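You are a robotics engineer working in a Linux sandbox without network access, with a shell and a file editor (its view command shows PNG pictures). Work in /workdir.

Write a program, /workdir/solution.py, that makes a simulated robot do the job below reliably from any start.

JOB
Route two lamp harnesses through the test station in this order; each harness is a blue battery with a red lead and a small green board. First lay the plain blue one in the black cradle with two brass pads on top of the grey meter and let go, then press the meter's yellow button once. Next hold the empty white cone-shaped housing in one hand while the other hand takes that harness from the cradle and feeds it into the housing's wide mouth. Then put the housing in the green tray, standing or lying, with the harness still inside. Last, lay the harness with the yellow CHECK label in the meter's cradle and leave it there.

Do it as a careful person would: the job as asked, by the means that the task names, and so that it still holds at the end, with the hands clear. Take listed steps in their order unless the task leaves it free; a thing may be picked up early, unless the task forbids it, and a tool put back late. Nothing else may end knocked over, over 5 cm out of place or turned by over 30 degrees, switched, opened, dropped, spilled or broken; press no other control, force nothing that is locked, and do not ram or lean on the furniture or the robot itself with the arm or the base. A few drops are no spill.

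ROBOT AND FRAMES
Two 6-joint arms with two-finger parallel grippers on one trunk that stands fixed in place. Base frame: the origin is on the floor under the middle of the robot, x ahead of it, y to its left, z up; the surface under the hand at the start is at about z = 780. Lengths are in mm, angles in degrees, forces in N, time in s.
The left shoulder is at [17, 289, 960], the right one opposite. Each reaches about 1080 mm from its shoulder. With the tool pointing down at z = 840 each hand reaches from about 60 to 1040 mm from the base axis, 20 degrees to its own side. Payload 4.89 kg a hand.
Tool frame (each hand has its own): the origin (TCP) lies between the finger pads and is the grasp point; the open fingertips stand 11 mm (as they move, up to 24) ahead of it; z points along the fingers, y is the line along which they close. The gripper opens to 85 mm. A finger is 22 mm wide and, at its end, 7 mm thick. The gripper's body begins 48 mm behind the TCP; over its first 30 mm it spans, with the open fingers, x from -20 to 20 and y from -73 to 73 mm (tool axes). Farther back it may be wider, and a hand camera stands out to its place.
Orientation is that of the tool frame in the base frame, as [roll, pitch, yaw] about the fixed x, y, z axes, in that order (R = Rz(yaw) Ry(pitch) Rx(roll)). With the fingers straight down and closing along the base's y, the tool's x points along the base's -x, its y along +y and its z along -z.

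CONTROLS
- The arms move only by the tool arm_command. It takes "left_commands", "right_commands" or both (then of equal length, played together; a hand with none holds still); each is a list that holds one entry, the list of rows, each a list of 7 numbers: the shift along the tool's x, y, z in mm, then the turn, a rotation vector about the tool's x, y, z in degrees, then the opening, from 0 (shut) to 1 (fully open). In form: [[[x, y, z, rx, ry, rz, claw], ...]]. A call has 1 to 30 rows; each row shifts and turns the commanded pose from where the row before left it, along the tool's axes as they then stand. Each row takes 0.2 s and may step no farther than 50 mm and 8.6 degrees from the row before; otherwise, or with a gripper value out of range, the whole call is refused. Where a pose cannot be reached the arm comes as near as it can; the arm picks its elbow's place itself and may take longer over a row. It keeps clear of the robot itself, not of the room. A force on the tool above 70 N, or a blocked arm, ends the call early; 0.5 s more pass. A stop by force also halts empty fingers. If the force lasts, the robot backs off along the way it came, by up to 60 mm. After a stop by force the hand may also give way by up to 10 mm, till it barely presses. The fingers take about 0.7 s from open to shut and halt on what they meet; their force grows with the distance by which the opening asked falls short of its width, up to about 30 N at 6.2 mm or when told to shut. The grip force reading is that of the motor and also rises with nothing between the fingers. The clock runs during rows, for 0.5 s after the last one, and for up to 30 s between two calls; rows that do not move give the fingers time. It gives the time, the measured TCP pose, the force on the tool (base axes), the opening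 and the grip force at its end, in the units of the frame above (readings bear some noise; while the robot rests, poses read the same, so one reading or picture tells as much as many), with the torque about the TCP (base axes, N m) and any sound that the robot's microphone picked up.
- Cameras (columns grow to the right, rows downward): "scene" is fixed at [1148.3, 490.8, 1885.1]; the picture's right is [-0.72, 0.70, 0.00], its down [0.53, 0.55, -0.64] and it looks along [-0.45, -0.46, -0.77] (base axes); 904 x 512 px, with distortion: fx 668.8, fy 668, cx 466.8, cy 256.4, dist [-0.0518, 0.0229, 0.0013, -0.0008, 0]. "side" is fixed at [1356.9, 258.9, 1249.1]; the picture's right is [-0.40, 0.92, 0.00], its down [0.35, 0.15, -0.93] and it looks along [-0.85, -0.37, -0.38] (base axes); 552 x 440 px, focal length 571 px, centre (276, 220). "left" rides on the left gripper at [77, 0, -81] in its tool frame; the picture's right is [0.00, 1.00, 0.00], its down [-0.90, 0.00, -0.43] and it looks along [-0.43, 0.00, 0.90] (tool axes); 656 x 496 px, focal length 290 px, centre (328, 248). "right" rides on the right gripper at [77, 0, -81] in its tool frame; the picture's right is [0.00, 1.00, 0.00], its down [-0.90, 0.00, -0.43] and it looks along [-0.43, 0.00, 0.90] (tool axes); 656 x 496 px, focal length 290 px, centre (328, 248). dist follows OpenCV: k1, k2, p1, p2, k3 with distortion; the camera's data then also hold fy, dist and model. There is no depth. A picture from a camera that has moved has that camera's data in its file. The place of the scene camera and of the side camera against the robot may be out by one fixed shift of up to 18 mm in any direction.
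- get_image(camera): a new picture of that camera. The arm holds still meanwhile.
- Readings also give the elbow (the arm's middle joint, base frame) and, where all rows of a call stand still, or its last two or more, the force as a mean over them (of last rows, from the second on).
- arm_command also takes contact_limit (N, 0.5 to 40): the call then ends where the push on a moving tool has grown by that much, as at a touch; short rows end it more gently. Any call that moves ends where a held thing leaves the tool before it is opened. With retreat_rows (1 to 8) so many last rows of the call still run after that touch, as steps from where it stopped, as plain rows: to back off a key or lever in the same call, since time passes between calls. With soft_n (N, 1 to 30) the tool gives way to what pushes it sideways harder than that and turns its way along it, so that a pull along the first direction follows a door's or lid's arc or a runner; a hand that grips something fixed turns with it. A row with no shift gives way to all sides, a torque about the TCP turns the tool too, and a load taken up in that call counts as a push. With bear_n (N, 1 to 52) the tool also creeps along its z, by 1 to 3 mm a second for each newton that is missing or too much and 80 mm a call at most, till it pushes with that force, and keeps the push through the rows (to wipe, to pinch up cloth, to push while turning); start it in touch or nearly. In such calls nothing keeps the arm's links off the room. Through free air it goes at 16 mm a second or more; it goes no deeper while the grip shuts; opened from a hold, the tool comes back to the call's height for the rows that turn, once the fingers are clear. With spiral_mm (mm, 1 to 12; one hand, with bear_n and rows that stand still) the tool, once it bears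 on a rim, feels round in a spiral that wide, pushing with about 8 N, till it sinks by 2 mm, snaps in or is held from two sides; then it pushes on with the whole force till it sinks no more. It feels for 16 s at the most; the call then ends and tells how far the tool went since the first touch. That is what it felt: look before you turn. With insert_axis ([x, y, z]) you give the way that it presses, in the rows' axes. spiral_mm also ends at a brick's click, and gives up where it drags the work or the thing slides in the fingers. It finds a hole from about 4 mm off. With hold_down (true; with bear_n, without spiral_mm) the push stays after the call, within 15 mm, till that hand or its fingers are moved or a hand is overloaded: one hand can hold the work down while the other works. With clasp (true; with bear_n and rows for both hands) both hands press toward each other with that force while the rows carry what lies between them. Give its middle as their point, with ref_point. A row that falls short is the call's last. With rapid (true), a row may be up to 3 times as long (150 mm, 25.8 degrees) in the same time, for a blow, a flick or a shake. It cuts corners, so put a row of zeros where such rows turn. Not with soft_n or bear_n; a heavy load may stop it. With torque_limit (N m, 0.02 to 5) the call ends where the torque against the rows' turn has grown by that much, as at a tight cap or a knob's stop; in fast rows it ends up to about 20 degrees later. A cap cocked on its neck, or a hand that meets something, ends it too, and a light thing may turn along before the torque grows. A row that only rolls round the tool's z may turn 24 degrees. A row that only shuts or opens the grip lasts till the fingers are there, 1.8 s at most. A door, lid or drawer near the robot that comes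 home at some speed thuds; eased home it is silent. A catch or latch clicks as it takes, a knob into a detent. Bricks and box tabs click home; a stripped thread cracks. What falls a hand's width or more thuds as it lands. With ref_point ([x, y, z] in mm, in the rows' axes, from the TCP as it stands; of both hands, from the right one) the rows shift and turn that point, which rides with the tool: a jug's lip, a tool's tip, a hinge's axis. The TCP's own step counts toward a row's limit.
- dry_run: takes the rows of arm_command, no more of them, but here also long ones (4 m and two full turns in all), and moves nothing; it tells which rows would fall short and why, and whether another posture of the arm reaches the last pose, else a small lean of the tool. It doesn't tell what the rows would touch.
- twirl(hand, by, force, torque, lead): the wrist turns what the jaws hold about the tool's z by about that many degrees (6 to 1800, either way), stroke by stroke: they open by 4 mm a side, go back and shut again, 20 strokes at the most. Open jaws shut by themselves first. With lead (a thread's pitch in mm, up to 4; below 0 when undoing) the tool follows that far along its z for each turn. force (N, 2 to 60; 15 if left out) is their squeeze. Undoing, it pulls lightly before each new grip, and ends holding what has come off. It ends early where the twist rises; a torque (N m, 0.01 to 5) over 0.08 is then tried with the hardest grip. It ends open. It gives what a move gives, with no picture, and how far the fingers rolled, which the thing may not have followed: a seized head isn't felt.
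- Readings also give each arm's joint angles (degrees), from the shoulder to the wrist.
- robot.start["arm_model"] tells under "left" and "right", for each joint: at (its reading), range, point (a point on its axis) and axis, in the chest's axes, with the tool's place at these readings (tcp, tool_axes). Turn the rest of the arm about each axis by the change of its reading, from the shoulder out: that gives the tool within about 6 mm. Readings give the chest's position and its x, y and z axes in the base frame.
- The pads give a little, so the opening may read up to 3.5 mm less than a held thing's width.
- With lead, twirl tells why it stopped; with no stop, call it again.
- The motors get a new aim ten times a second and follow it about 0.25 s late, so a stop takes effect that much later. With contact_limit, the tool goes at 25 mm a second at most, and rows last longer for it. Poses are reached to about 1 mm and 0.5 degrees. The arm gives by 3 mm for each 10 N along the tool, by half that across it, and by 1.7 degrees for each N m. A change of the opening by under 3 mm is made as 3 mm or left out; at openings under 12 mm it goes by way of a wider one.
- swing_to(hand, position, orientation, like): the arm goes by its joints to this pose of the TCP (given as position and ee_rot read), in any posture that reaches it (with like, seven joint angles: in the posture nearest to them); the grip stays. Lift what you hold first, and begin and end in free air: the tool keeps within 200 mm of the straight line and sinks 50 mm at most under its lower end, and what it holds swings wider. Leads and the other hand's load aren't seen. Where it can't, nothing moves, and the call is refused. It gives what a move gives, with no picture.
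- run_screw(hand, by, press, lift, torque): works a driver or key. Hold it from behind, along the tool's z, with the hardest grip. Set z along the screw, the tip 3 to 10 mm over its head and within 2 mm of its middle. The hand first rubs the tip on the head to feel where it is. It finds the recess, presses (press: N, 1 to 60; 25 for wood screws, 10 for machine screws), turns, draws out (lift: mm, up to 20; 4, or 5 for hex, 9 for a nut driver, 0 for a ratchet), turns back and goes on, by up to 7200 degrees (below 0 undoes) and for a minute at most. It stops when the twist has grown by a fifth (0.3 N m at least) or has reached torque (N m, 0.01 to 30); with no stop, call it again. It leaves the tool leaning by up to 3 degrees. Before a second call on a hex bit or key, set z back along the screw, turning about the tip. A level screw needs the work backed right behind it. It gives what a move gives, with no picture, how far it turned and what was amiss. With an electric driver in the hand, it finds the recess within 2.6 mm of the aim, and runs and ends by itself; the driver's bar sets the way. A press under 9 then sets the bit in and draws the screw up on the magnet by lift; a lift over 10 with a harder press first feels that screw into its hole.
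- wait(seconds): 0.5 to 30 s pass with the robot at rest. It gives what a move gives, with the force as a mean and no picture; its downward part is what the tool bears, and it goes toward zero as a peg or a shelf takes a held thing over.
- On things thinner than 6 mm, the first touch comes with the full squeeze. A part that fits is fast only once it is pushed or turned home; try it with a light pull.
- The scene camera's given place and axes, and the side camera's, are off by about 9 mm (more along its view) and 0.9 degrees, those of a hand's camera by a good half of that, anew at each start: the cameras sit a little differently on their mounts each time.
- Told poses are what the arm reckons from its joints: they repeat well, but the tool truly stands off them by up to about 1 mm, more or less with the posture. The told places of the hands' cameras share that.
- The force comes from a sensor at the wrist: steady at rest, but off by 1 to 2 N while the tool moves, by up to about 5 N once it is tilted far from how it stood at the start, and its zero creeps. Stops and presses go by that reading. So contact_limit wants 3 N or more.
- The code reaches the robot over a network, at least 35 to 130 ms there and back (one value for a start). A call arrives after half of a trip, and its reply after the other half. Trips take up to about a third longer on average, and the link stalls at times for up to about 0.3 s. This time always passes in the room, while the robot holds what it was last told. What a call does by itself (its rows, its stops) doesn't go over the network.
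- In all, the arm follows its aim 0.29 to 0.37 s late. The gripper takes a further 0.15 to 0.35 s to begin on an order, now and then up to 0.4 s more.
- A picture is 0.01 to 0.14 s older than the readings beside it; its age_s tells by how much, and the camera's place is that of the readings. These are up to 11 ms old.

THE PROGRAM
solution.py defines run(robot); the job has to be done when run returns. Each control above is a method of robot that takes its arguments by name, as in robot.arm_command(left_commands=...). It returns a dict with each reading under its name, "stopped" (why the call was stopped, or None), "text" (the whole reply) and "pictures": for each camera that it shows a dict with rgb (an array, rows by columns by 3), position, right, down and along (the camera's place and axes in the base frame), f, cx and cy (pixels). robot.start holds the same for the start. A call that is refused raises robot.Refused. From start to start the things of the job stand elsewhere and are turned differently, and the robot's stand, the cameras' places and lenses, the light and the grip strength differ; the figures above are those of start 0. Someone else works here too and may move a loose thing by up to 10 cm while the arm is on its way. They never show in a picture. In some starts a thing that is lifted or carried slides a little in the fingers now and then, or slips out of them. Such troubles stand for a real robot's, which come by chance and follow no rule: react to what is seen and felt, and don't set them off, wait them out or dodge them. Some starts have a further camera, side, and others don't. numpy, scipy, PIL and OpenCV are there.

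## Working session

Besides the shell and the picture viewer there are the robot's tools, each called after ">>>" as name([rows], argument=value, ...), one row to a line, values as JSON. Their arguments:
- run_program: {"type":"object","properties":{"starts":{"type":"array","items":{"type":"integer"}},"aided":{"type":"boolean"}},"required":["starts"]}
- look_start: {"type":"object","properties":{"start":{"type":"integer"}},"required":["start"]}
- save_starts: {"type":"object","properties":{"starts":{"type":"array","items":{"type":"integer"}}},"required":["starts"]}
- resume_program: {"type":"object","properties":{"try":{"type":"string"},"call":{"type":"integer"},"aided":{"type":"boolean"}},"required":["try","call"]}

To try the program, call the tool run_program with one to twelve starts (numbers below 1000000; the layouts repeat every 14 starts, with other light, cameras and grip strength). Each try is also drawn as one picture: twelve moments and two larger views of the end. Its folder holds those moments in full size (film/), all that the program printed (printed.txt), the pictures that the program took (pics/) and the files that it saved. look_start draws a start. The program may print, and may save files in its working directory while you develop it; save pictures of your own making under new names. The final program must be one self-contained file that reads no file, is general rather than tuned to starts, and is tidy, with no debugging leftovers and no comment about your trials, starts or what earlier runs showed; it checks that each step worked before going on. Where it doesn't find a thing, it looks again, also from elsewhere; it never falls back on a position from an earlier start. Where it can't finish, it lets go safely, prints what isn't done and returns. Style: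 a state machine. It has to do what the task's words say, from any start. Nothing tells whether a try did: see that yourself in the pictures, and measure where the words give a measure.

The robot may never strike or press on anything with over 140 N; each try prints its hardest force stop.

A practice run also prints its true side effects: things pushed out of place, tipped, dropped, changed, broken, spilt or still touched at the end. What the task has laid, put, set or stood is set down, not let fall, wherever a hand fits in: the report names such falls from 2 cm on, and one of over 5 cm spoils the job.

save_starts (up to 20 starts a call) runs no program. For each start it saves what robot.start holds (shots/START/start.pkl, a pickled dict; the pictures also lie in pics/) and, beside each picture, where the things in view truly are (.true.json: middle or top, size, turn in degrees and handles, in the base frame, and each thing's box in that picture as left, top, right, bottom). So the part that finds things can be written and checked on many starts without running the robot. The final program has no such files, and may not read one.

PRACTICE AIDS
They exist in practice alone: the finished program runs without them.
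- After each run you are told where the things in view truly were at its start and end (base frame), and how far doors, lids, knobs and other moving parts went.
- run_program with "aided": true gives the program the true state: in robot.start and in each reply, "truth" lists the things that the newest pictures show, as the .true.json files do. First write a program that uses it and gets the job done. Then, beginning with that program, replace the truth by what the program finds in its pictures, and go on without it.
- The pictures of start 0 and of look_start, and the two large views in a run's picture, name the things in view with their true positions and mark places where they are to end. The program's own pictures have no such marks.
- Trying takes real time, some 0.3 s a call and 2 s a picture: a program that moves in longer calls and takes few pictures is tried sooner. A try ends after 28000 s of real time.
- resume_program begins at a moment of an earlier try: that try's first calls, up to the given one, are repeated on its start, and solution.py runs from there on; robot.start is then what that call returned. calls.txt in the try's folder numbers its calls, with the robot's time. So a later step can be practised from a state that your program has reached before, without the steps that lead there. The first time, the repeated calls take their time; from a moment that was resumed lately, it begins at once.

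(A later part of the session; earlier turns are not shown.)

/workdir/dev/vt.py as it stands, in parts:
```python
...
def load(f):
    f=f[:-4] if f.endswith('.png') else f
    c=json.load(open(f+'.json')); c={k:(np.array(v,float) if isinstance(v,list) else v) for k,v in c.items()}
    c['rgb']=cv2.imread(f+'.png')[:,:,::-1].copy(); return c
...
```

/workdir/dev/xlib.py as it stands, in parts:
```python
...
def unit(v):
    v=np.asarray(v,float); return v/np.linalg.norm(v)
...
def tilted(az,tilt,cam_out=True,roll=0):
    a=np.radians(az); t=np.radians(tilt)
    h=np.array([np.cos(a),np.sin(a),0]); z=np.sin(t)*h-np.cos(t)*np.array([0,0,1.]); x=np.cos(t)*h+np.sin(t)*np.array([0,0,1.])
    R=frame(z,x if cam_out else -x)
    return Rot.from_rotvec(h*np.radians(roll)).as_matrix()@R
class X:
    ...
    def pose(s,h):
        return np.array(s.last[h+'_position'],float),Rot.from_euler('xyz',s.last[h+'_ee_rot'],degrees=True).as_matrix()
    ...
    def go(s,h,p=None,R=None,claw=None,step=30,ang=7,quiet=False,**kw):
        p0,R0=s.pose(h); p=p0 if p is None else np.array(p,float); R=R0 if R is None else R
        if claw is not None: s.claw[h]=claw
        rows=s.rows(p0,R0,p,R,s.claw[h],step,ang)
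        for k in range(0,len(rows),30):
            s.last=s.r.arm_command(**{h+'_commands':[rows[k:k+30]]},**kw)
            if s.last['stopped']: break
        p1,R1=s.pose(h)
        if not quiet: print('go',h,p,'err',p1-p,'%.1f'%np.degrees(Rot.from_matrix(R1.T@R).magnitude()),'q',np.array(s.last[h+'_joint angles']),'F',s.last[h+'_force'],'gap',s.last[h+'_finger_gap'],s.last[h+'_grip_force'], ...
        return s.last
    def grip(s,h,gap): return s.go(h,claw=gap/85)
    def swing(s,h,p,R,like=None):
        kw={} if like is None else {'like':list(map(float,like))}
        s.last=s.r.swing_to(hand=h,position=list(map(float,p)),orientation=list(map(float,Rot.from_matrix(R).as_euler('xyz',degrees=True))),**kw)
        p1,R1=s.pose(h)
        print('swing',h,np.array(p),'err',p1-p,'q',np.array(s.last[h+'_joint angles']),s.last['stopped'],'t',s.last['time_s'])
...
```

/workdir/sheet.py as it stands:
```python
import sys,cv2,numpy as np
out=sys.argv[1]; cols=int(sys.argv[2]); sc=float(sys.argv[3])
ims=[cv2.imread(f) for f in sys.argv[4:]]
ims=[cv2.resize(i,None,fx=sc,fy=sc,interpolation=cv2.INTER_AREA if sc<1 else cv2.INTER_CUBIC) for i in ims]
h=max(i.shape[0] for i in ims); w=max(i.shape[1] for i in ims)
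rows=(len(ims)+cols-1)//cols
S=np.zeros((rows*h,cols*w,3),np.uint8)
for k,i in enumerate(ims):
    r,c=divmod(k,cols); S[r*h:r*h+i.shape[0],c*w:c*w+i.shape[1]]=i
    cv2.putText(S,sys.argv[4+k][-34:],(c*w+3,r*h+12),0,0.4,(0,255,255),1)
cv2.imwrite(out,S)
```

View /workdir/v/a.png

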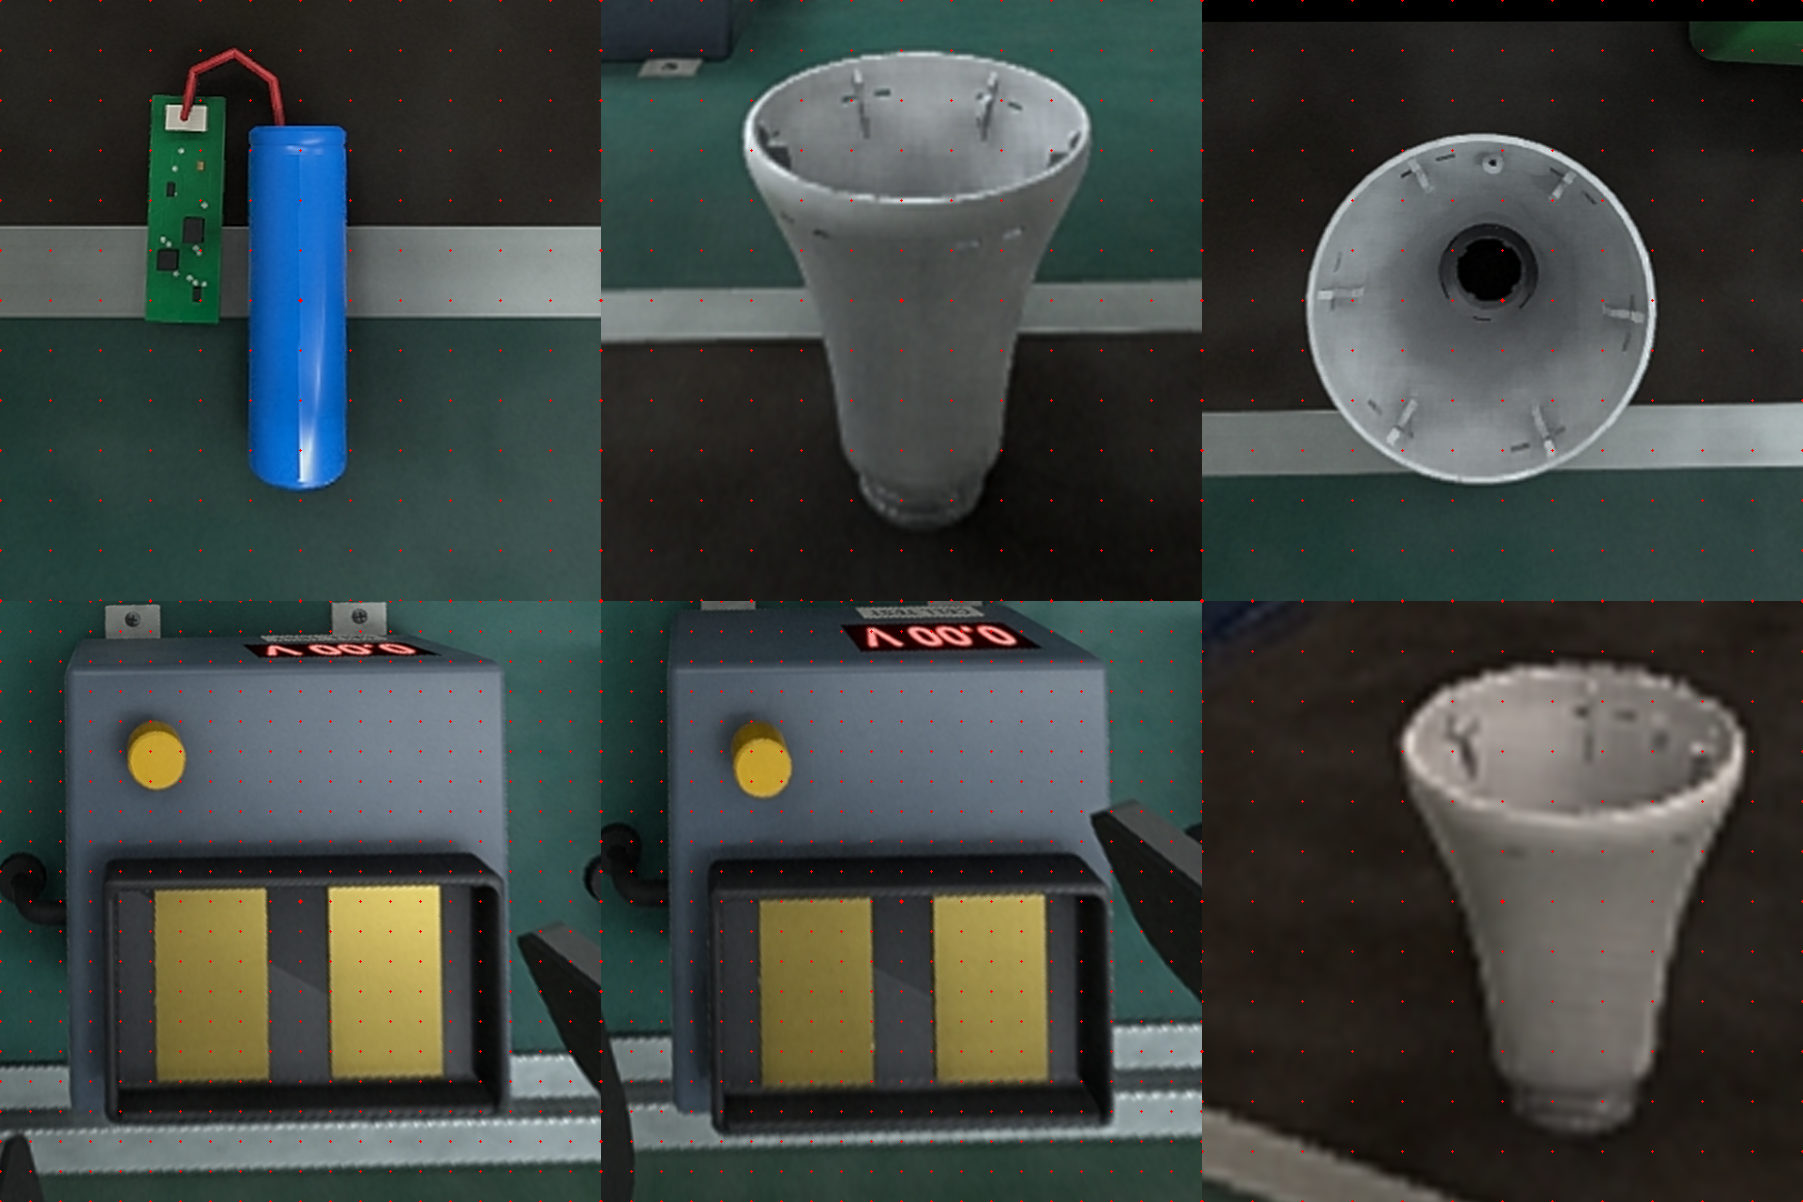

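```bash
cd /workdir; cat > dev/kin.py <<'E'
class Kin:
    """Closed-form kinematics of one arm, built from the robot's own arm model."""
    def __init__(self, start, hand):
        m = start["arm_model"][hand]
        keep = [0, 1, 3, 4, 5, 6]
        C = np.array(start["chest axes"], float).T
        o = np.array(start["chest position"], float)
        self.at = np.array(m["at"], float)[keep]
        self.range = np.array(m["range"], float)[keep]
        self.point = np.array(m["point"], float)[keep] @ C.T + o
        self.axis = np.array([unit(a) for a in np.array(m["axis"], float)[keep] @ C.T])
        self.tcp = C @ np.array(m["tcp"], float) + o
        self.R = C @ np.array(m["tool_axes"], float).T
        self.side = 1.0 if hand == "left" else -1.0
        self.base = self.point[0]
        self.L1, self.L2, self.off, self.d5, self.d6 = 425., 392., 134., 100., 242.
    def fk(self, q):
        R, t = np.eye(3), np.zeros(3)
        for p, a, d in zip(self.point, self.axis, np.radians(np.asarray(q) - self.at)):
            Q = Rot.from_rotvec(a * d).as_matrix()
            t = t + R @ (p - Q @ p); R = R @ Q
        return R @ self.tcp + t, R @ self.R
    def ik(self, p, R, flip=False):
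        s = self.side
        z = R[:, 2]; W = p - self.d6 * z - self.base
        d = np.hypot(W[0], W[1])
        if d < self.off + 1: return None
        a = np.arctan2(W[1], W[0]) + s * np.arcsin(self.off / d)
        e = np.array([np.cos(a), np.sin(a), 0]); n = np.array([-e[1], e[0], 0])
        k = np.cross(z, n); sk = np.linalg.norm(k)
        if sk < 1e-3: return None
        k = k / sk * (-1 if flip else 1)
        w = W - self.d5 * k; r, h = w @ e, w[2]
        c = (r*r + h*h - self.L1**2 - self.L2**2) / (2 * self.L1 * self.L2)
        if abs(c) > 1: return None
        q3 = np.arccos(c)
        q2 = np.arctan2(r, h) - np.arctan2(self.L2*np.sin(q3), self.L1 + self.L2*c)
        q4 = q2 + q3 + np.pi/2 - np.arctan2(k @ e, k[2])
        q5 = np.arctan2(np.cross(n, k) @ z, -s * (n @ z))
        q6 = s * np.arctan2(R[:, 1] @ -k, R[:, 0] @ -k)
        q = np.degrees([-s * a, q2, q3, q4, q5, q6])
        q[3] = (q[3] + 76) % 360 - 76
        return q
E
cat > dev/t.py <<'E'
exec(open('dev/xlib.py').read()); exec(open('dev/kin.py').read())
import pickle
s=pickle.load(open('shots/0/start.pkl','rb'))
rng=np.random.default_rng(0)
for h in('left','right'):
    K=Kin(s,h)
    for i in range(4):
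        q=np.array([rng.uniform(-30,40),rng.uniform(0,50),rng.uniform(30,120),rng.uniform(60,200),rng.uniform(30,150),rng.uniform(-170,170)])
        p,R=K.fk(q); print(h,q,K.ik(p,R))
E
python3 dev/t.py
```

```text
left [ 14.6  13.5  33.7  62.3 127.6 140.3] [ 14.6  13.5  33.7  62.3 127.6 140.3]
left [  12.5   36.5   78.9  190.9  127.9 -169.1] [  12.5   36.5   78.9  190.9  127.9 -169.1]
left [ 30.    1.7  95.7  84.6 133.6  14.1] [ 30.    1.7  95.7  84.6 133.6  14.1]
left [ -9.   21.1  32.5  77.4 110.5  50. ] [ -9.   21.1  32.6  77.4 110.5  50. ]
right [ 13.1  19.2 119.7 197.3 112.3  51.2] [ 13.1  19.2 119.7 197.3 112.3  51.2]
right [ 18.2  19.4  42.2 161.   93.  -64.5] [ 18.2  19.5  42.1 161.   93.  -64.5]
right [  4.   44.5 114.1 110.1  98.6 -60.6] [  4.   44.5 114.1 110.1  98.6 -60.6]
right [ 11.6  16.9  65.2 184.6  57.3  41.9] [ 11.6  16.9  65.2 184.6  57.3  41.9]
```

```bash
cd /workdir; cat >> dev/xlib.py <<'E'
    def sw(s,h,p,R):
        q=s.K[h].ik(np.array(p,float),R); q6=np.clip(q[5],-174,174)
        s.swing(h,np.array(p,float),R,like=[q[0],q[1],0,q[2],q[3],q[4],q6])
    def tr(s,*names):
        for t in s.truth:
            if any(n==t['name'] for n in names) and 'centre' in t: print('   T',t['name'],t['centre'],t.get('yaw'),t.get('tilt'),t.get('pivot',''),t.get('now',''))
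    def pic(s,c):
        r=s.r.get_image(camera=c); s.truth=r.get('truth',[]); return r['pictures'][c]
    def look(s,h,target,az,el,dist,up=True):
        a,e=np.radians(az),np.radians(el)
        al=np.array([np.cos(e)*np.cos(a),np.cos(e)*np.sin(a),-np.sin(e)])
        R=tilted(az,90-el+(25.4 if up else -25.4),up)
        return np.array(target,float)-al*dist-R@np.array([77,0,-81.]),R
def mk(robot):
    x=X(robot); x.K={h:Kin(robot.start,h) for h in('left','right')} if 'arm_model' in robot.start else None
    return x
E
cat > dev/e2.py <<'E'
def run(robot):
    x=mk(robot)
    D=tilted(0,0,False)
    for gap in (0,18,30):
        x.go('left',[560,200,812],D,claw=gap/85,quiet=True); x.go('left',[560,200,795],D,contact_limit=3,step=1.5)
    x.go('left',[600,150,1000],D)
    R=tilted(0,45,True); z=R[:,2]
    x.sw('left',[600,150,1000],R)
    for gap in (18,30):
        x.go('left',[560,200,815],R,claw=gap/85,quiet=True); x.go('left',[560,200,795],R,contact_limit=3,step=1.5)
    x.go('left',[560,200,880],R,quiet=True)
    G=np.array([688+26,50,790.]); p=G-23*z
    x.go('left',p+[0,0,60],R); x.pic('left')
    po,Ro=x.look('right',[688,50,830],80,20,230)
    x.go('right',[600,-300,1100],D)
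    x.sw('right',po+[0,0,120],Ro); x.go('right',po+[0,0,40],Ro)
    x.go('left',p+[0,0,12],R); x.go('left',p,R,contact_limit=4,step=3); x.pic('left'); x.pic('right')
    x.grip('left',0); x.pic('left')
    x.go('left',p+[0,0,20],R,step=5); x.pic('left'); x.pic('right'); x.tr('battery','driver board')
    x.go('left',p+[0,0,80],R,step=10); x.pic('left'); x.pic('right'); x.tr('battery','driver board')
    x.go('left',p+[0,0,130],tilted(0,-5,True),step=10,ang=4); x.pic('left'); x.pic('right'); x.tr('battery','driver board')
    x.go('left',p+[-30,0,130],tilted(0,-45,True),step=10,ang=4); x.pic('left'); x.pic('right'); x.tr('battery','driver board')
    x.go('left',p+[0,0,80],R,step=10,ang=4); x.pic('left'); x.pic('right')
    x.go('left',p+[0,0,30],R,step=10); x.go('left',p+[0,0,-2],R,step=3,contact_limit=4); x.pic('left'); x.pic('right')
    x.grip('left',30); x.go('left',p+[0,0,60],R); x.pic('left');x.tr('battery','driver board')
E
cat dev/xlib.py dev/kin.py dev/e2.py > solution.py
```

```text
(no output)
```

>>> run_program(starts=[0], aided=true)

```text
start 0: the program ran to its end; ended at 67 s after 46 calls; force stops 0; side effects: spare housing is still touched; picture: runs/003_start0/film.png
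truly, at the start (base frame, mm): battery middle [688.0, 50.0, 789.0], turned -90.0 degrees; meter cradle top [955.0, -70.0, 836.0], turned -90.0 degrees; yellow test button middle [882.0, -115.0, 835.0], slid to -0.0 (shut 0.0, open 4.0); empty housing middle [633.0, -223.0, 816.0], turned 130.0 degrees; green pass tray top [457.0, -70.0, 784.0], turned -94.0 degrees; suspect battery middle [688.0, 170.0, 789.0], turned -90.0 degrees; driver board middle [668.0, 141.0, 782.0], turned to -0.0 degrees (shut 0.0, open 170.0); driver board middle [670.0, 27.0, 782.0], turned to -0.0 degrees (shut 0.0, open 170.0); green pass tray middle [457.0, -70.0, 805.0], turned -94.0 degrees; tester mains switch middle [873.0, 160.0, 812.0], turned to -24.0 degrees (shut -24.0, open 24.0)
truly, at the end (base frame, mm): battery middle [689.0, 50.0, 789.0], turned -90.0 degrees; meter cradle top [955.0, -70.0, 836.0], turned -90.0 degrees; yellow test button middle [882.0, -115.0, 835.0], slid to -0.0 (shut 0.0, open 4.0); empty housing middle [636.0, -224.0, 817.0], turned 130.0 degrees; green pass tray top [457.0, -70.0, 784.0], turned -94.0 degrees; suspect battery middle [688.0, 170.0, 789.0], turned -90.0 degrees; battery lead middle [652.0, 46.0, 789.0], turned to -0.2 degrees (shut 0.0, open 110.0); driver board middle [671.0, 27.0, 782.0], turned to -0.4 degrees (shut 0.0, open 170.0); battery lead middle [645.0, 42.0, 787.0], turned to 0.1 degrees (shut 0.0, open 110.0); battery lead middle [650.0, 29.0, 785.0], turned to 0.5 degrees (shut 0.0, open 110.0); battery lead middle [644.0, 34.0, 786.0], turned to -0.2 degrees (shut 0.0, open 110.0); driver board middle [668.0, 141.0, 782.0], turned to -0.0 degrees (shut 0.0, open 170.0); tester mains switch middle [873.0, 160.0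, 812.0], turned to -24.0 degrees (shut -24.0, open 24.0); green pass tray middle [457.0, -70.0, 805.0], turned -94.0 degrees; sprung thread contact middle [950.0, 206.0, 871.0], slid to -0.0 (shut 0.0, open 4.0)
truly, parts that move: yellow test button slides from 0 (shut) to 4 (open) mm: -0 at the start, -0 to -0 on the way, -0 at the end; driver board turns from 0 (shut) to 170 (open) degrees: -0 at the start, -0 to -0 on the way, -0 at the end; driver board turns from 0 (shut) to 170 (open) degrees: -0 at the start, -0 to -0 on the way, -0 at the end; tester mains switch turns from -24 (shut) to 24 (open) degrees: -24 at the start, -24 to -24 on the way, -24 at the end; sprung thread contact slides from 0 (shut) to 4 (open) mm: -0 at the start, -0 to -0 on the way, -0 at the end; battery lead turns from 0 (shut) to 110 (open) degrees: -0 at the start, -0 to -0 on the way, -0 at the end; battery lead turns from 0 (shut) to 110 (open) degrees: 0.2 at the start, 0.2 to 0.2 on the way, 0.2 at the end; battery lead turns from 0 (shut) to 110 (open) degrees: -0 at the start, -0 to -0 on the way, -0 at the end
.1 q [  25.5   47.     0.   103.1  192.2  107.7 -161.4] F [-0.6, -0.2, -1.9] gap 18.5 29.9 stop None t 42.4
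go left [697.7  50.  826.3] err [ 0.2 -0.1  0.3] 0.1 q [  25.4   44.5    0.   103.4  190.   107.6 -161.5] F [-0.6, -0.1, -3.3] gap 18.5 30.0 stop None t 44.3
   T battery [688.0, 50.0, 810.0] -91.0 90  
   T driver board [669.0, 28.0, 803.0] None None [653.0, 29.0, 805.0] -0.0
   T driver board [668.0, 141.0, 782.0] None None [652.0, 145.0, 785.0] -0.0
go left [697.7  50.  886.3] err [-0.2  0.  -0.5] 0.0 q [  25.4   37.8    0.   103.4  183.3  107.7 -161.5] F [-0.3, 0.3, -2.7] gap 18.5 29.2 stop None t 46.5
   T battery [687.0, 50.0, 870.0] -91.0 90  
   T driver board [669.0, 28.0, 862.0] None None [652.0, 29.0, 865.0] -0.1
   T driver board [668.0, 141.0, 782.0] None None [652.0, 145.0, 785.0] -0.0
go left [697.7  50.  936.3] err [-0.4 -0.1  0.7] 0.1 q [  19.1   38.8    0.    66.7  100.8   88.4 -160.9] F [0.4, -0.2, -0.4] gap 18.5 30.1 stop None t 50.1
   T battery [678.0, 50.0, 935.0] -90.0 40  
   T driver board [660.0, 28.0, 944.0] None None [652.0, 29.0, 958.0] -0.1
   T driver board [668.0, 141.0, 782.0] None None [652.0, 145.0, 785.0] -0.0
go left [667.7  50.  936.3] err [ 0.6 -0.2 -0.2] 0.0 q [  16.4   67.2    0.    15.3   38.7   78.4 -168.2] F [1.1, -0.6, 1.0] gap 18.5 29.7 stop None t 53.3
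   T battery [652.0, 51.0, 947.0] -90.0 1  
   T driver board [644.0, 28.0, 965.0] None None [647.0, 29.0, 982.0] -0.1
   T driver board [668.0, 141.0, 782.0] None None [652.0, 145.0, 785.0] -0.0
go left [697.7  50.  886.3] err [-0.  -0.8 -0.3] 0.3 q [  25.4   37.8    0.   103.3  183.1  107.4 -161.6] F [-0.6, 0.2, -1.7] gap 18.5 29.7 stop None t 58.9
go left [697.7  50.  836.3] err [-0.1  1.  -0.1] 0.4 q [  25.4   43.3    0.   103.5  188.6  107.7 -161.2] F [-0.4, 0.2, -2.3] gap 18.5 29.9 stop None t 60.9
go left [697.7  50.  804.3] err [ 1.2 -0.3  1.5] 0.2 q [  25.4   47.2    0.   103.   192.5  107.6 -161.6] F [0.2, 0.2, 0.3] gap 18.5 29.4 stop None t 63.8
go left [698.9  49.7 805.8] err [-0.4 -0.2 -1.4] 0.0 q [  25.4   47.3    0.   103.   192.6  107.7 -161.6] F [0.1, 0.5, -2.1] gap 29.9 0.0 stop None t 65.4
go left [697.7  50.  866.3] err [-0.   0.3 -0.6] 0.2 q [  25.4   40.1    0.   103.6  186.   107.6 -161.6] F [-0.1, 0.3, -2.4] gap 29.9 0.1 stop None t 66.8
   T battery [689.0, 50.0, 789.0] -90.0 90  
   T driver board [671.0, 27.0, 782.0] None None [654.0, 28.0, 785.0] -0.4
   T driver board [668.0, 141.0, 782.0] None None [652.0, 145.0, 785.0] -0.0
```

```bash
cd /workdir; cut -c1-200 runs/003_start0/printed.txt | head -18; P=runs/003_start0/pics; ls $P/*.png | wc -l; python3 sheet.py v/a.png 4 0.72 $(ls $P/*.png | tail -n +5)
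```

```text
go left [560. 200. 795.] err [0.4 0.1 8.3] 0.2 q [  9.5  24.8   0.  115.3 140.2  89.9   9.4] F [0.1, 0.2, 0.8] gap 0.0 17.0 stop stopped in row 9 (left hand): the force on the tool changed by as much 
go left [560. 200. 795.] err [0.1 0.3 8.7] 0.3 q [  9.5  24.7   0.  115.3 140.1  90.    9.8] F [0.3, 0.0, 0.4] gap 18.0 0.2 stop stopped in row 8 (left hand): the force on the tool changed by as much 
go left [560. 200. 795.] err [-0.5 -0.7  8. ] 0.2 q [  9.6  24.8   0.  115.3 140.1  90.    9.4] F [-0.2, 0.5, 1.0] gap 29.9 0.0 stop stopped in row 9 (left hand): the force on the tool changed by as m
go left [ 600.  150. 1000.] err [ 0.5  1.6 -0.3] 0.3 q [ 13.6  16.    0.   92.8 108.9  90.   13.9] F [0.6, 0.1, -0.7] gap 29.9 0.1 stop None t 15.2
swing left [ 600.  150. 1000.] err [ 0.1  0.4 -0.2] q [  19.1   11.4    0.   123.   177.8  103.3 -166.3] None t 19.6
go left [560. 200. 795.] err [-0.3  0.1  9.5] 0.1 q [  14.    37.8    0.   136.4  218.3   99.8 -170.1] F [-0.3, -0.1, -1.7] gap 18.0 0.1 stop stopped in row 10 (left hand): the force on the tool chang
go left [560. 200. 795.] err [ 0.1 -0.8  9. ] 0.5 q [  14.3   37.9    0.   136.1  218.   100.4 -169.4] F [-0.1, -0.1, -1.7] gap 29.9 0.1 stop stopped in row 10 (left hand): the force on the tool chang
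go left [697.7  50.  866.3] err [-0.7 -0.9 -0.9] 0.1 q [  25.5   40.     0.   103.6  185.4  107.8 -161.3] F [-0.7, 0.7, -1.9] gap 29.9 0.1 stop None t 32.2
go right [ 600. -300. 1100.] err [0.1 0.3 0. ] 0.1 q [-1.5  6.3  0.  89.7 96.  89.9 -1.5] F [-0.1, 0.8, -0.5] gap 85.1 0.1 stop None t 33.5
swing right [665.7 -76.3 959.6] err [-0.  -0.1 -0. ] q [ -2.8  34.3   0.  104.5  86.4  -8.9  37.2] None t 36.3
go right [665.7 -76.3 879.6] err [ 1.3 -0.7 24.3] 0.2 q [ -2.9  40.4   0.  104.7  91.9  -8.8  36.3] F [0.0, -0.4, 0.8] gap 85.1 0.1 stop stopped in row 3 (right hand): the arm was blocked (hand on som
go left [697.7  50.  818.3] err [-0.7  0.4  0.5] 0.0 q [  25.4   45.4    0.   103.4  190.9  107.7 -161.5] F [0.1, 0.2, -1.9] gap 29.9 0.1 stop None t 38.9
go left [697.7  50.  806.3] err [ 0.2 -0.4 -0.6] 0.1 q [  25.4   47.     0.   103.1  192.1  107.7 -161.4] F [-0.6, -0.1, -1.2] gap 29.9 0.1 stop None t 40.6
go left [697.9  49.6 805.7] err [-0.2 -0.1  0.1] 0.1 q [  25.5   47.     0.   103.1  192.2  107.7 -161.4] F [-0.6, -0.2, -1.9] gap 18.5 29.9 stop None t 42.4
go left [697.7  50.  826.3] err [ 0.2 -0.1  0.3] 0.1 q [  25.4   44.5    0.   103.4  190.   107.6 -161.5] F [-0.6, -0.1, -3.3] gap 18.5 30.0 stop None t 44.3
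   T battery [688.0, 50.0, 810.0] -91.0 90  
   T driver board [669.0, 28.0, 803.0] None None [653.0, 29.0, 805.0] -0.0
   T driver board [668.0, 141.0, 782.0] None None [652.0, 145.0, 785.0] -0.0
21
```

View /workdir/v/a.png

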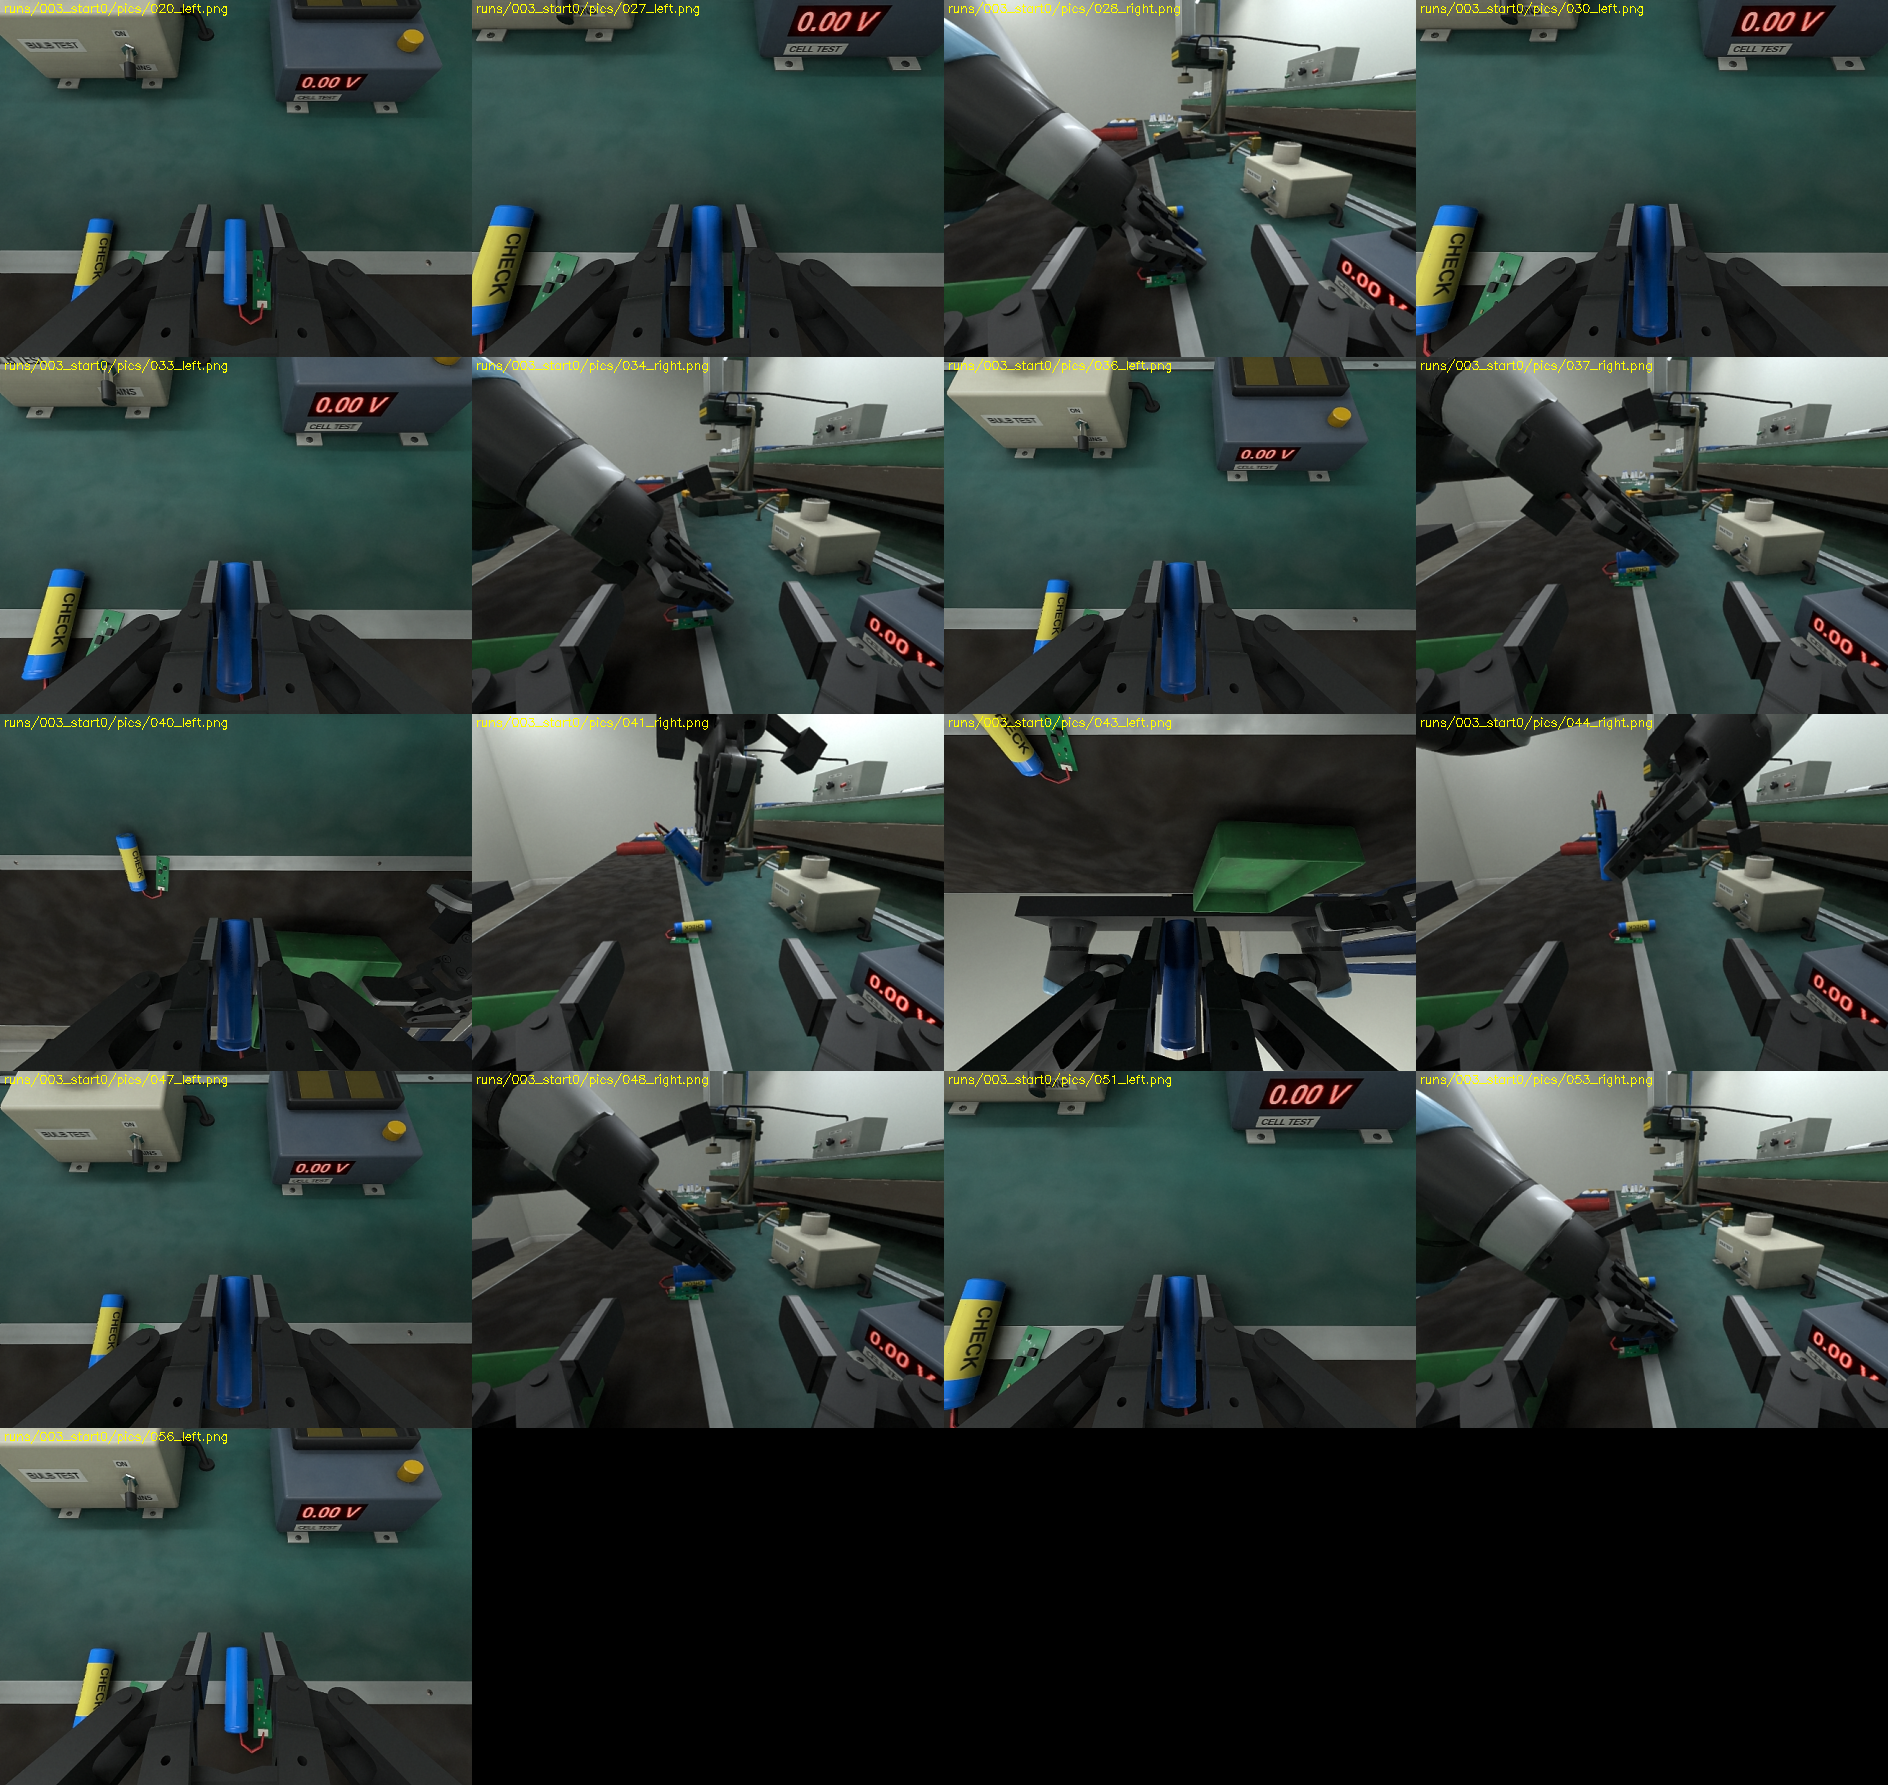

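```bash
cd /workdir; sed -i "s/'stop',s.last\['stopped'\],'t'/'stop',str(s.last['stopped'])[:50],'t'/" dev/xlib.py; cat > dev/e3.py <<'E'
def run(robot):
    x=mk(robot)
    R=tilted(0,45,True); z=R[:,2]
    x.go('left',claw=32/85,quiet=True)
    x.sw('left',[600,150,1000],R)
    C=np.array([688-18,50,784.]); p=C-23.3*z+11*R[:,0]
    x.go('left',p+[0,0,60],R,quiet=True); x.go('left',p+[0,0,8],R,quiet=True); x.go('left',p-[0,0,5],R,contact_limit=3,step=1.5); print(p); x.pic('left')
    x.go('left',x.pose('left')[0]+[0,0,1.0],R); pg=x.pose('left')[0]
    x.grip('left',0); x.pic('left'); x.tr('battery','driver board')
    x.go('left',p+[0,0,100],R,step=10); x.pic('left'); x.tr('battery','driver board')
    cb=R.T@(np.array([688,50,789.])-pg); print('battery in tool',cb)
    # housing
    Rh=tilted(40,50,True); zh=Rh[:,2]; H=np.array([633,-223,850.])
    x.sw('right',H+[-30,-30,150],Rh)
    x.go('right',H+[0,0,50],Rh,quiet=True); x.pic('right')
    x.go('right',H,Rh,step=10); x.pic('right')
    x.grip('right',0); x.pic('right'); x.tr('empty housing')
    x.go('right',H+[0,0,60],Rh,step=10); x.pic('right'); x.pic('side'); x.tr('empty housing')
    x.go('left',[620,200,1000],R,quiet=True)
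    M=np.array([640,-20,900.])
    Rh=tilted(80,50,True)
    x.go('right',M,Rh,step=15,ang=4); x.pic('right'); x.tr('empty housing')
    Rf=tilted(-80,45,False); print('axis',Rf@np.array([.707,0,.707]))
    x.go('left',[620,200,1000],tilted(0,45,False)@Rot.from_rotvec([0,0,.2]).as_matrix(),quiet=False)
    x.go('left',[640,150,1000],Rf); x.pic('left')
    end=M+[0,0,2]-6*Rf[:,1]
    pf=lambda e: e+[0,0,32.5]-Rf@cb
    x.go('left',pf(end+[0,0,12]+[0,40,10]),Rf,step=15); x.go('left',pf(end+[0,0,12]),Rf,step=10); x.pic('left'); x.pic('right'); x.pic('side'); x.tr('empty housing','battery')
    x.go('left',pf(end+[0,0,-40]),Rf,step=4,contact_limit=3); x.pic('left'); x.pic('right'); x.pic('side'); x.tr('empty housing','battery','driver board')
    x.grip('left',25);  x.pic('left'); x.pic('right'); x.tr('empty housing','battery','driver board')
    x.go('left',x.pose('left')[0]-60*Rf[:,2],Rf,step=5);  x.pic('left'); x.pic('right'); x.pic('side'); x.tr('empty housing','battery','driver board')
    x.go('left',[620,250,1050],Rf,quiet=True)
    Rh=tilted(70,50,True)
    x.go('right',[457,-70,930],Rh,step=10,ang=3); x.go('right',[457,-70,862],Rh,step=10); x.pic('right'); x.tr('empty housing','battery','driver board')
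    x.go('right',[457,-70,848],Rh,step=1.5,contact_limit=3)
    x.go('right',x.pose('right')[0]+[0,0,.7],Rh)
    x.grip('right',85); x.go('right',[457,-70,930],Rh,step=10); x.pic('right'); robot.wait(seconds=2); x.pic('side'); x.tr('empty housing','battery','driver board')
E
cat dev/xlib.py dev/kin.py dev/e3.py > solution.py
```

```text
(no output)
```

>>> run_program(starts=[0], aided=true)

```text
start 0: the program ran to its end; ended at 77 s after 54 calls; force stops 0; side effects: none; picture: runs/004_start0/film.png
truly, at the start (base frame, mm): battery middle [688.0, 50.0, 789.0], turned -90.0 degrees; meter cradle top [955.0, -70.0, 836.0], turned -90.0 degrees; yellow test button middle [882.0, -115.0, 835.0], slid to -0.0 (shut 0.0, open 4.0); empty housing middle [633.0, -223.0, 816.0], turned 130.0 degrees; green pass tray top [457.0, -70.0, 784.0], turned -94.0 degrees; suspect battery middle [688.0, 170.0, 789.0], turned -90.0 degrees; driver board middle [668.0, 141.0, 782.0], turned to -0.0 degrees (shut 0.0, open 170.0); driver board middle [670.0, 27.0, 782.0], turned to -0.0 degrees (shut 0.0, open 170.0); green pass tray middle [457.0, -70.0, 805.0], turned -94.0 degrees; tester mains switch middle [873.0, 160.0, 812.0], turned to -24.0 degrees (shut -24.0, open 24.0)
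truly, at the end (base frame, mm): battery middle [455.0, -76.0, 824.0], turned 4.0 degrees; meter cradle top [955.0, -70.0, 836.0], turned -90.0 degrees; yellow test button middle [882.0, -115.0, 835.0], slid to -0.0 (shut 0.0, open 4.0); empty housing middle [458.0, -69.0, 820.0], turned 160.0 degrees; green pass tray top [457.0, -70.0, 784.0], turned -94.0 degrees; suspect battery middle [688.0, 170.0, 789.0], turned -90.0 degrees; battery lead middle [465.0, -91.0, 869.0], turned to -9.4 degrees (shut 0.0, open 110.0); battery lead middle [457.0, -90.0, 866.0], turned to -5.4 degrees (shut 0.0, open 110.0); battery lead middle [469.0, -89.0, 864.0], turned to 26.2 degrees (shut 0.0, open 110.0); battery lead middle [453.0, -88.0, 859.0], turned to 0.4 degrees (shut 0.0, open 110.0); driver board middle [469.0, -86.0, 843.0], turned to -20.6 degrees (shut 0.0, open 170.0); green pass tray middle [457.0, -70.0, 805.0], turned -94.0 degrees; driver board middle [668.0, 141.0, 782.0], turned to -0.0 degrees (shut 0.0, open 170.0); tester mains switch middle [873.0, 160.0, 812.0], turned to -24.0 degrees (shut -24.0, open 24.0); sprung thread contact middle [950.0, 206.0, 871.0], slid to -0.0 (shut 0.0, open 4.0)
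truly, parts that move: yellow test button slides from 0 (shut) to 4 (open) mm: -0 at the start, -0 to -0 on the way, -0 at the end; driver board turns from 0 (shut) to 170 (open) degrees: -0 at the start, -0 to -0 on the way, -0 at the end; driver board turns from 0 (shut) to 170 (open) degrees: -0 at the start, -1.1 to -0 on the way, -1.1 at the end; tester mains switch turns from -24 (shut) to 24 (open) degrees: -24 at the start, -24 to -24 on the way, -24 at the end; sprung thread contact slides from 0 (shut) to 4 (open) mm: -0 at the start, -0 to -0 on the way, -0 at the end; driver board turns from 0 (shut) to 170 (open) degrees: -1.1 at the start, -1.1 to -1.1 on the way, -1.1 at the end; battery lead turns from 0 (shut) to 110 (open) degrees: 0 at the start, 0 to 0 on the way, -0 at the end; battery lead turns from 0 (shut) to 110 (open) degrees: 1.5 at the start, 1.4 to 1.5 on the way, 1.4 at the end
he force on the to t 52.4
   T battery [635.0, -23.0, 899.0] 12.0 3  
   T empty housing [640.0, -20.0, 864.0] 170.0 1  
   T driver board [658.0, -24.0, 917.0] None None [657.0, -21.0, 934.0] -1.3
   T driver board [668.0, 141.0, 782.0] None None [652.0, 145.0, 785.0] -0.0
go left [631.1  -1.6 924.2] err [-0.3  0.8  0.7] 0.1 q [ 12.1  28.8   0.  104.9 154.3  49.1 -60.4] F [2.3, -0.4, 1.4] gap 25.3 0.1 stop None t 54.1
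   T battery [637.0, -26.0, 868.0] 15.0 19  
   T empty housing [640.0, -20.0, 864.0] 170.0 1  
   T driver board [653.0, -33.0, 888.0] None None [653.0, -35.0, 905.0] -20.2
   T driver board [668.0, 141.0, 782.0] None None [652.0, 145.0, 785.0] -0.0
go left [623.4  41.  967.3] err [-0.6 -0.3 -1.5] 0.4 q [  8.   21.8   0.  107.3 146.   47.4 -65.4] F [-0.2, -1.5, -0.1] gap 24.9 0.0 stop None t 57.7
   T battery [638.0, -26.0, 869.0] 15.0 19  
   T empty housing [640.0, -19.0, 864.0] 170.0 1  
   T driver board [653.0, -33.0, 888.0] None None [654.0, -35.0, 905.0] -20.3
   T driver board [668.0, 141.0, 782.0] None None [652.0, 145.0, 785.0] -0.0
go right [457. -70. 930.] err [0.7 0.  0.8] 0.1 q [  6.9   9.5   0.  140.6 178.3  46.9 128.2] F [0.8, 0.6, -0.9] gap 60.1 25.9 stop None t 65.2
go right [457. -70. 862.] err [-0.5  0.2 -1. ] 0.1 q [  7.   23.5   0.  142.5 194.2  46.9 128.2] F [0.3, 0.5, -0.3] gap 60.1 25.3 stop None t 67.4
   T battery [454.0, -75.0, 830.0] 5.0 19  
   T empty housing [457.0, -69.0, 826.0] 160.0 1  
   T driver board [468.0, -85.0, 850.0] None None [468.0, -87.0, 867.0] -20.5
   T driver board [668.0, 141.0, 782.0] None None [652.0, 145.0, 785.0] -0.0
go right [457. -70. 848.] err [ 0.7 -0.8  7.4] 0.1 q [  6.8  24.7   0.  142.4 195.2  46.8 128. ] F [0.1, 0.6, 0.2] gap 60.1 25.2 stop stopped in row 7 (right hand): the force on the to t 69.5
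go right [457.7 -70.8 856.1] err [-0.5  0.3  0.1] 0.3 q [  7.   24.6   0.  142.5 195.8  47.1 128.8] F [0.3, 1.0, -0.7] gap 60.1 25.2 stop None t 70.5
go right [457.2 -70.5 856.2] err [0.  0.1 0.1] 0.0 q [  7.   24.6   0.  142.5 195.8  47.1 128.8] F [0.4, 1.3, -0.3] gap 85.1 0.2 stop None t 72.0
go right [457. -70. 930.] err [-0.6  0.  -0.2] 0.5 q [  7.1   9.5   0.  140.9 178.9  47.3 128.2] F [0.2, 0.5, -0.9] gap 85.1 0.0 stop None t 74.4
   T battery [455.0, -76.0, 824.0] 4.0 20  
   T empty housing [458.0, -69.0, 820.0] 160.0 0  
   T driver board [469.0, -86.0, 843.0] None None [470.0, -88.0, 860.0] -20.6
   T driver board [668.0, 141.0, 782.0] None None [652.0, 145.0, 785.0] -0.0
```

```bash
cd /workdir; cut -c1-190 runs/004_start0/printed.txt | grep -v "668.0, 141" | sed 's/ q \[[^]]*\]//' | head -29; P=runs/004_start0/pics; python3 sheet.py v/a.png 5 0.6 $(ls $P/*.png | tail -n +5)
```

```text
swing left [ 600.  150. 1000.] err [0.2 0.2 0.3] None t 6.3
go left [661.3  50.  803.3] err [0.6 0.2 4.7] 0.2 F [-1.0, 0.1, -1.2] gap 32.3 0.2 stop stopped in row 8 (left hand): the force on the to
[661.3  50.  808.3]
go left [661.9  50.2 809. ] err [-0.1  0.  -0.1] 0.2 F [-0.7, 0.1, -2.0] gap 32.3 0.1 stop None t 12.9
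go left [661.8  50.2 808.9] err [0.  0.  0.2] 0.5 F [-0.5, 0.2, -2.2] gap 18.5 29.3 stop None t 14.4
   T battery [687.0, 50.0, 789.0] -90.0 90  
   T driver board [669.0, 27.0, 782.0] None None [653.0, 28.0, 785.0] -1.1
go left [661.3  50.  908.3] err [-0.  -0.3 -0.2] 0.3 F [-0.6, 0.3, -3.0] gap 18.5 29.8 stop None t 17.3
   T battery [687.0, 50.0, 888.0] -90.0 90  
   T driver board [669.0, 27.0, 881.0] None None [652.0, 28.0, 884.0] -1.1
battery in tool [ 4.5  0.2 32.6]
swing right [ 603. -253. 1000.] err [ 0.3  0.6 -0.3] None t 21.0
go right [ 633. -223.  850.] err [-0.3 -0.3  0.5] 0.1 F [1.2, 1.2, -1.0] gap 85.1 0.1 stop None t 24.7
go right [ 632.7 -223.3  850.5] err [0.2 0.1 0.8] 0.1 F [-0.2, 0.2, 2.4] gap 60.1 25.4 stop None t 27.0
   T empty housing [634.0, -223.0, 816.0] 130.0 1  
go right [ 633. -223.  910.] err [-0.6 -0.2 -0.8] 0.1 F [0.7, 1.2, -1.6] gap 60.1 25.4 stop None t 29.1
   T empty housing [634.0, -223.0, 874.0] 130.0 1  
go right [640. -20. 900.] err [0.1 0.  0. ] 0.4 F [0.2, 0.3, -0.2] gap 60.1 25.9 stop None t 35.1
   T empty housing [640.0, -19.0, 865.0] 170.0 1  
axis [-0.  0. -1.]
go left [ 620.  200. 1000.] err [-0.1  0.4  0.7] 0.1 F [-0.8, 0.1, -3.0] gap 18.5 29.2 stop None t 41.1
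go left [ 640.  150. 1000.] err [-0.8 -0.7  0.3] 0.3 F [-0.7, -0.9, -0.6] gap 18.5 29.2 stop None t 44.1
go left [630.4  38.5 982.7] err [ 0.5  0.1 -0.4] 0.2 F [0.1, -0.7, -0.3] gap 18.5 29.8 stop None t 46.6
go left [630.4  -1.5 972.7] err [0.3 0.2 0.3] 0.5 F [-0.3, -0.5, -0.5] gap 18.5 29.7 stop None t 48.3
   T battery [635.0, -22.0, 948.0] 13.0 4  
   T empty housing [640.0, -20.0, 865.0] 170.0 1  
go left [630.4  -1.5 920.7] err [ 0.7 -0.1  3.5] 0.2 F [1.2, -0.7, 0.2] gap 18.5 29.5 stop stopped in row 14 (left hand): the force on the to t 
   T battery [635.0, -23.0, 899.0] 12.0 3  
   T empty housing [640.0, -20.0, 864.0] 170.0 1  
```

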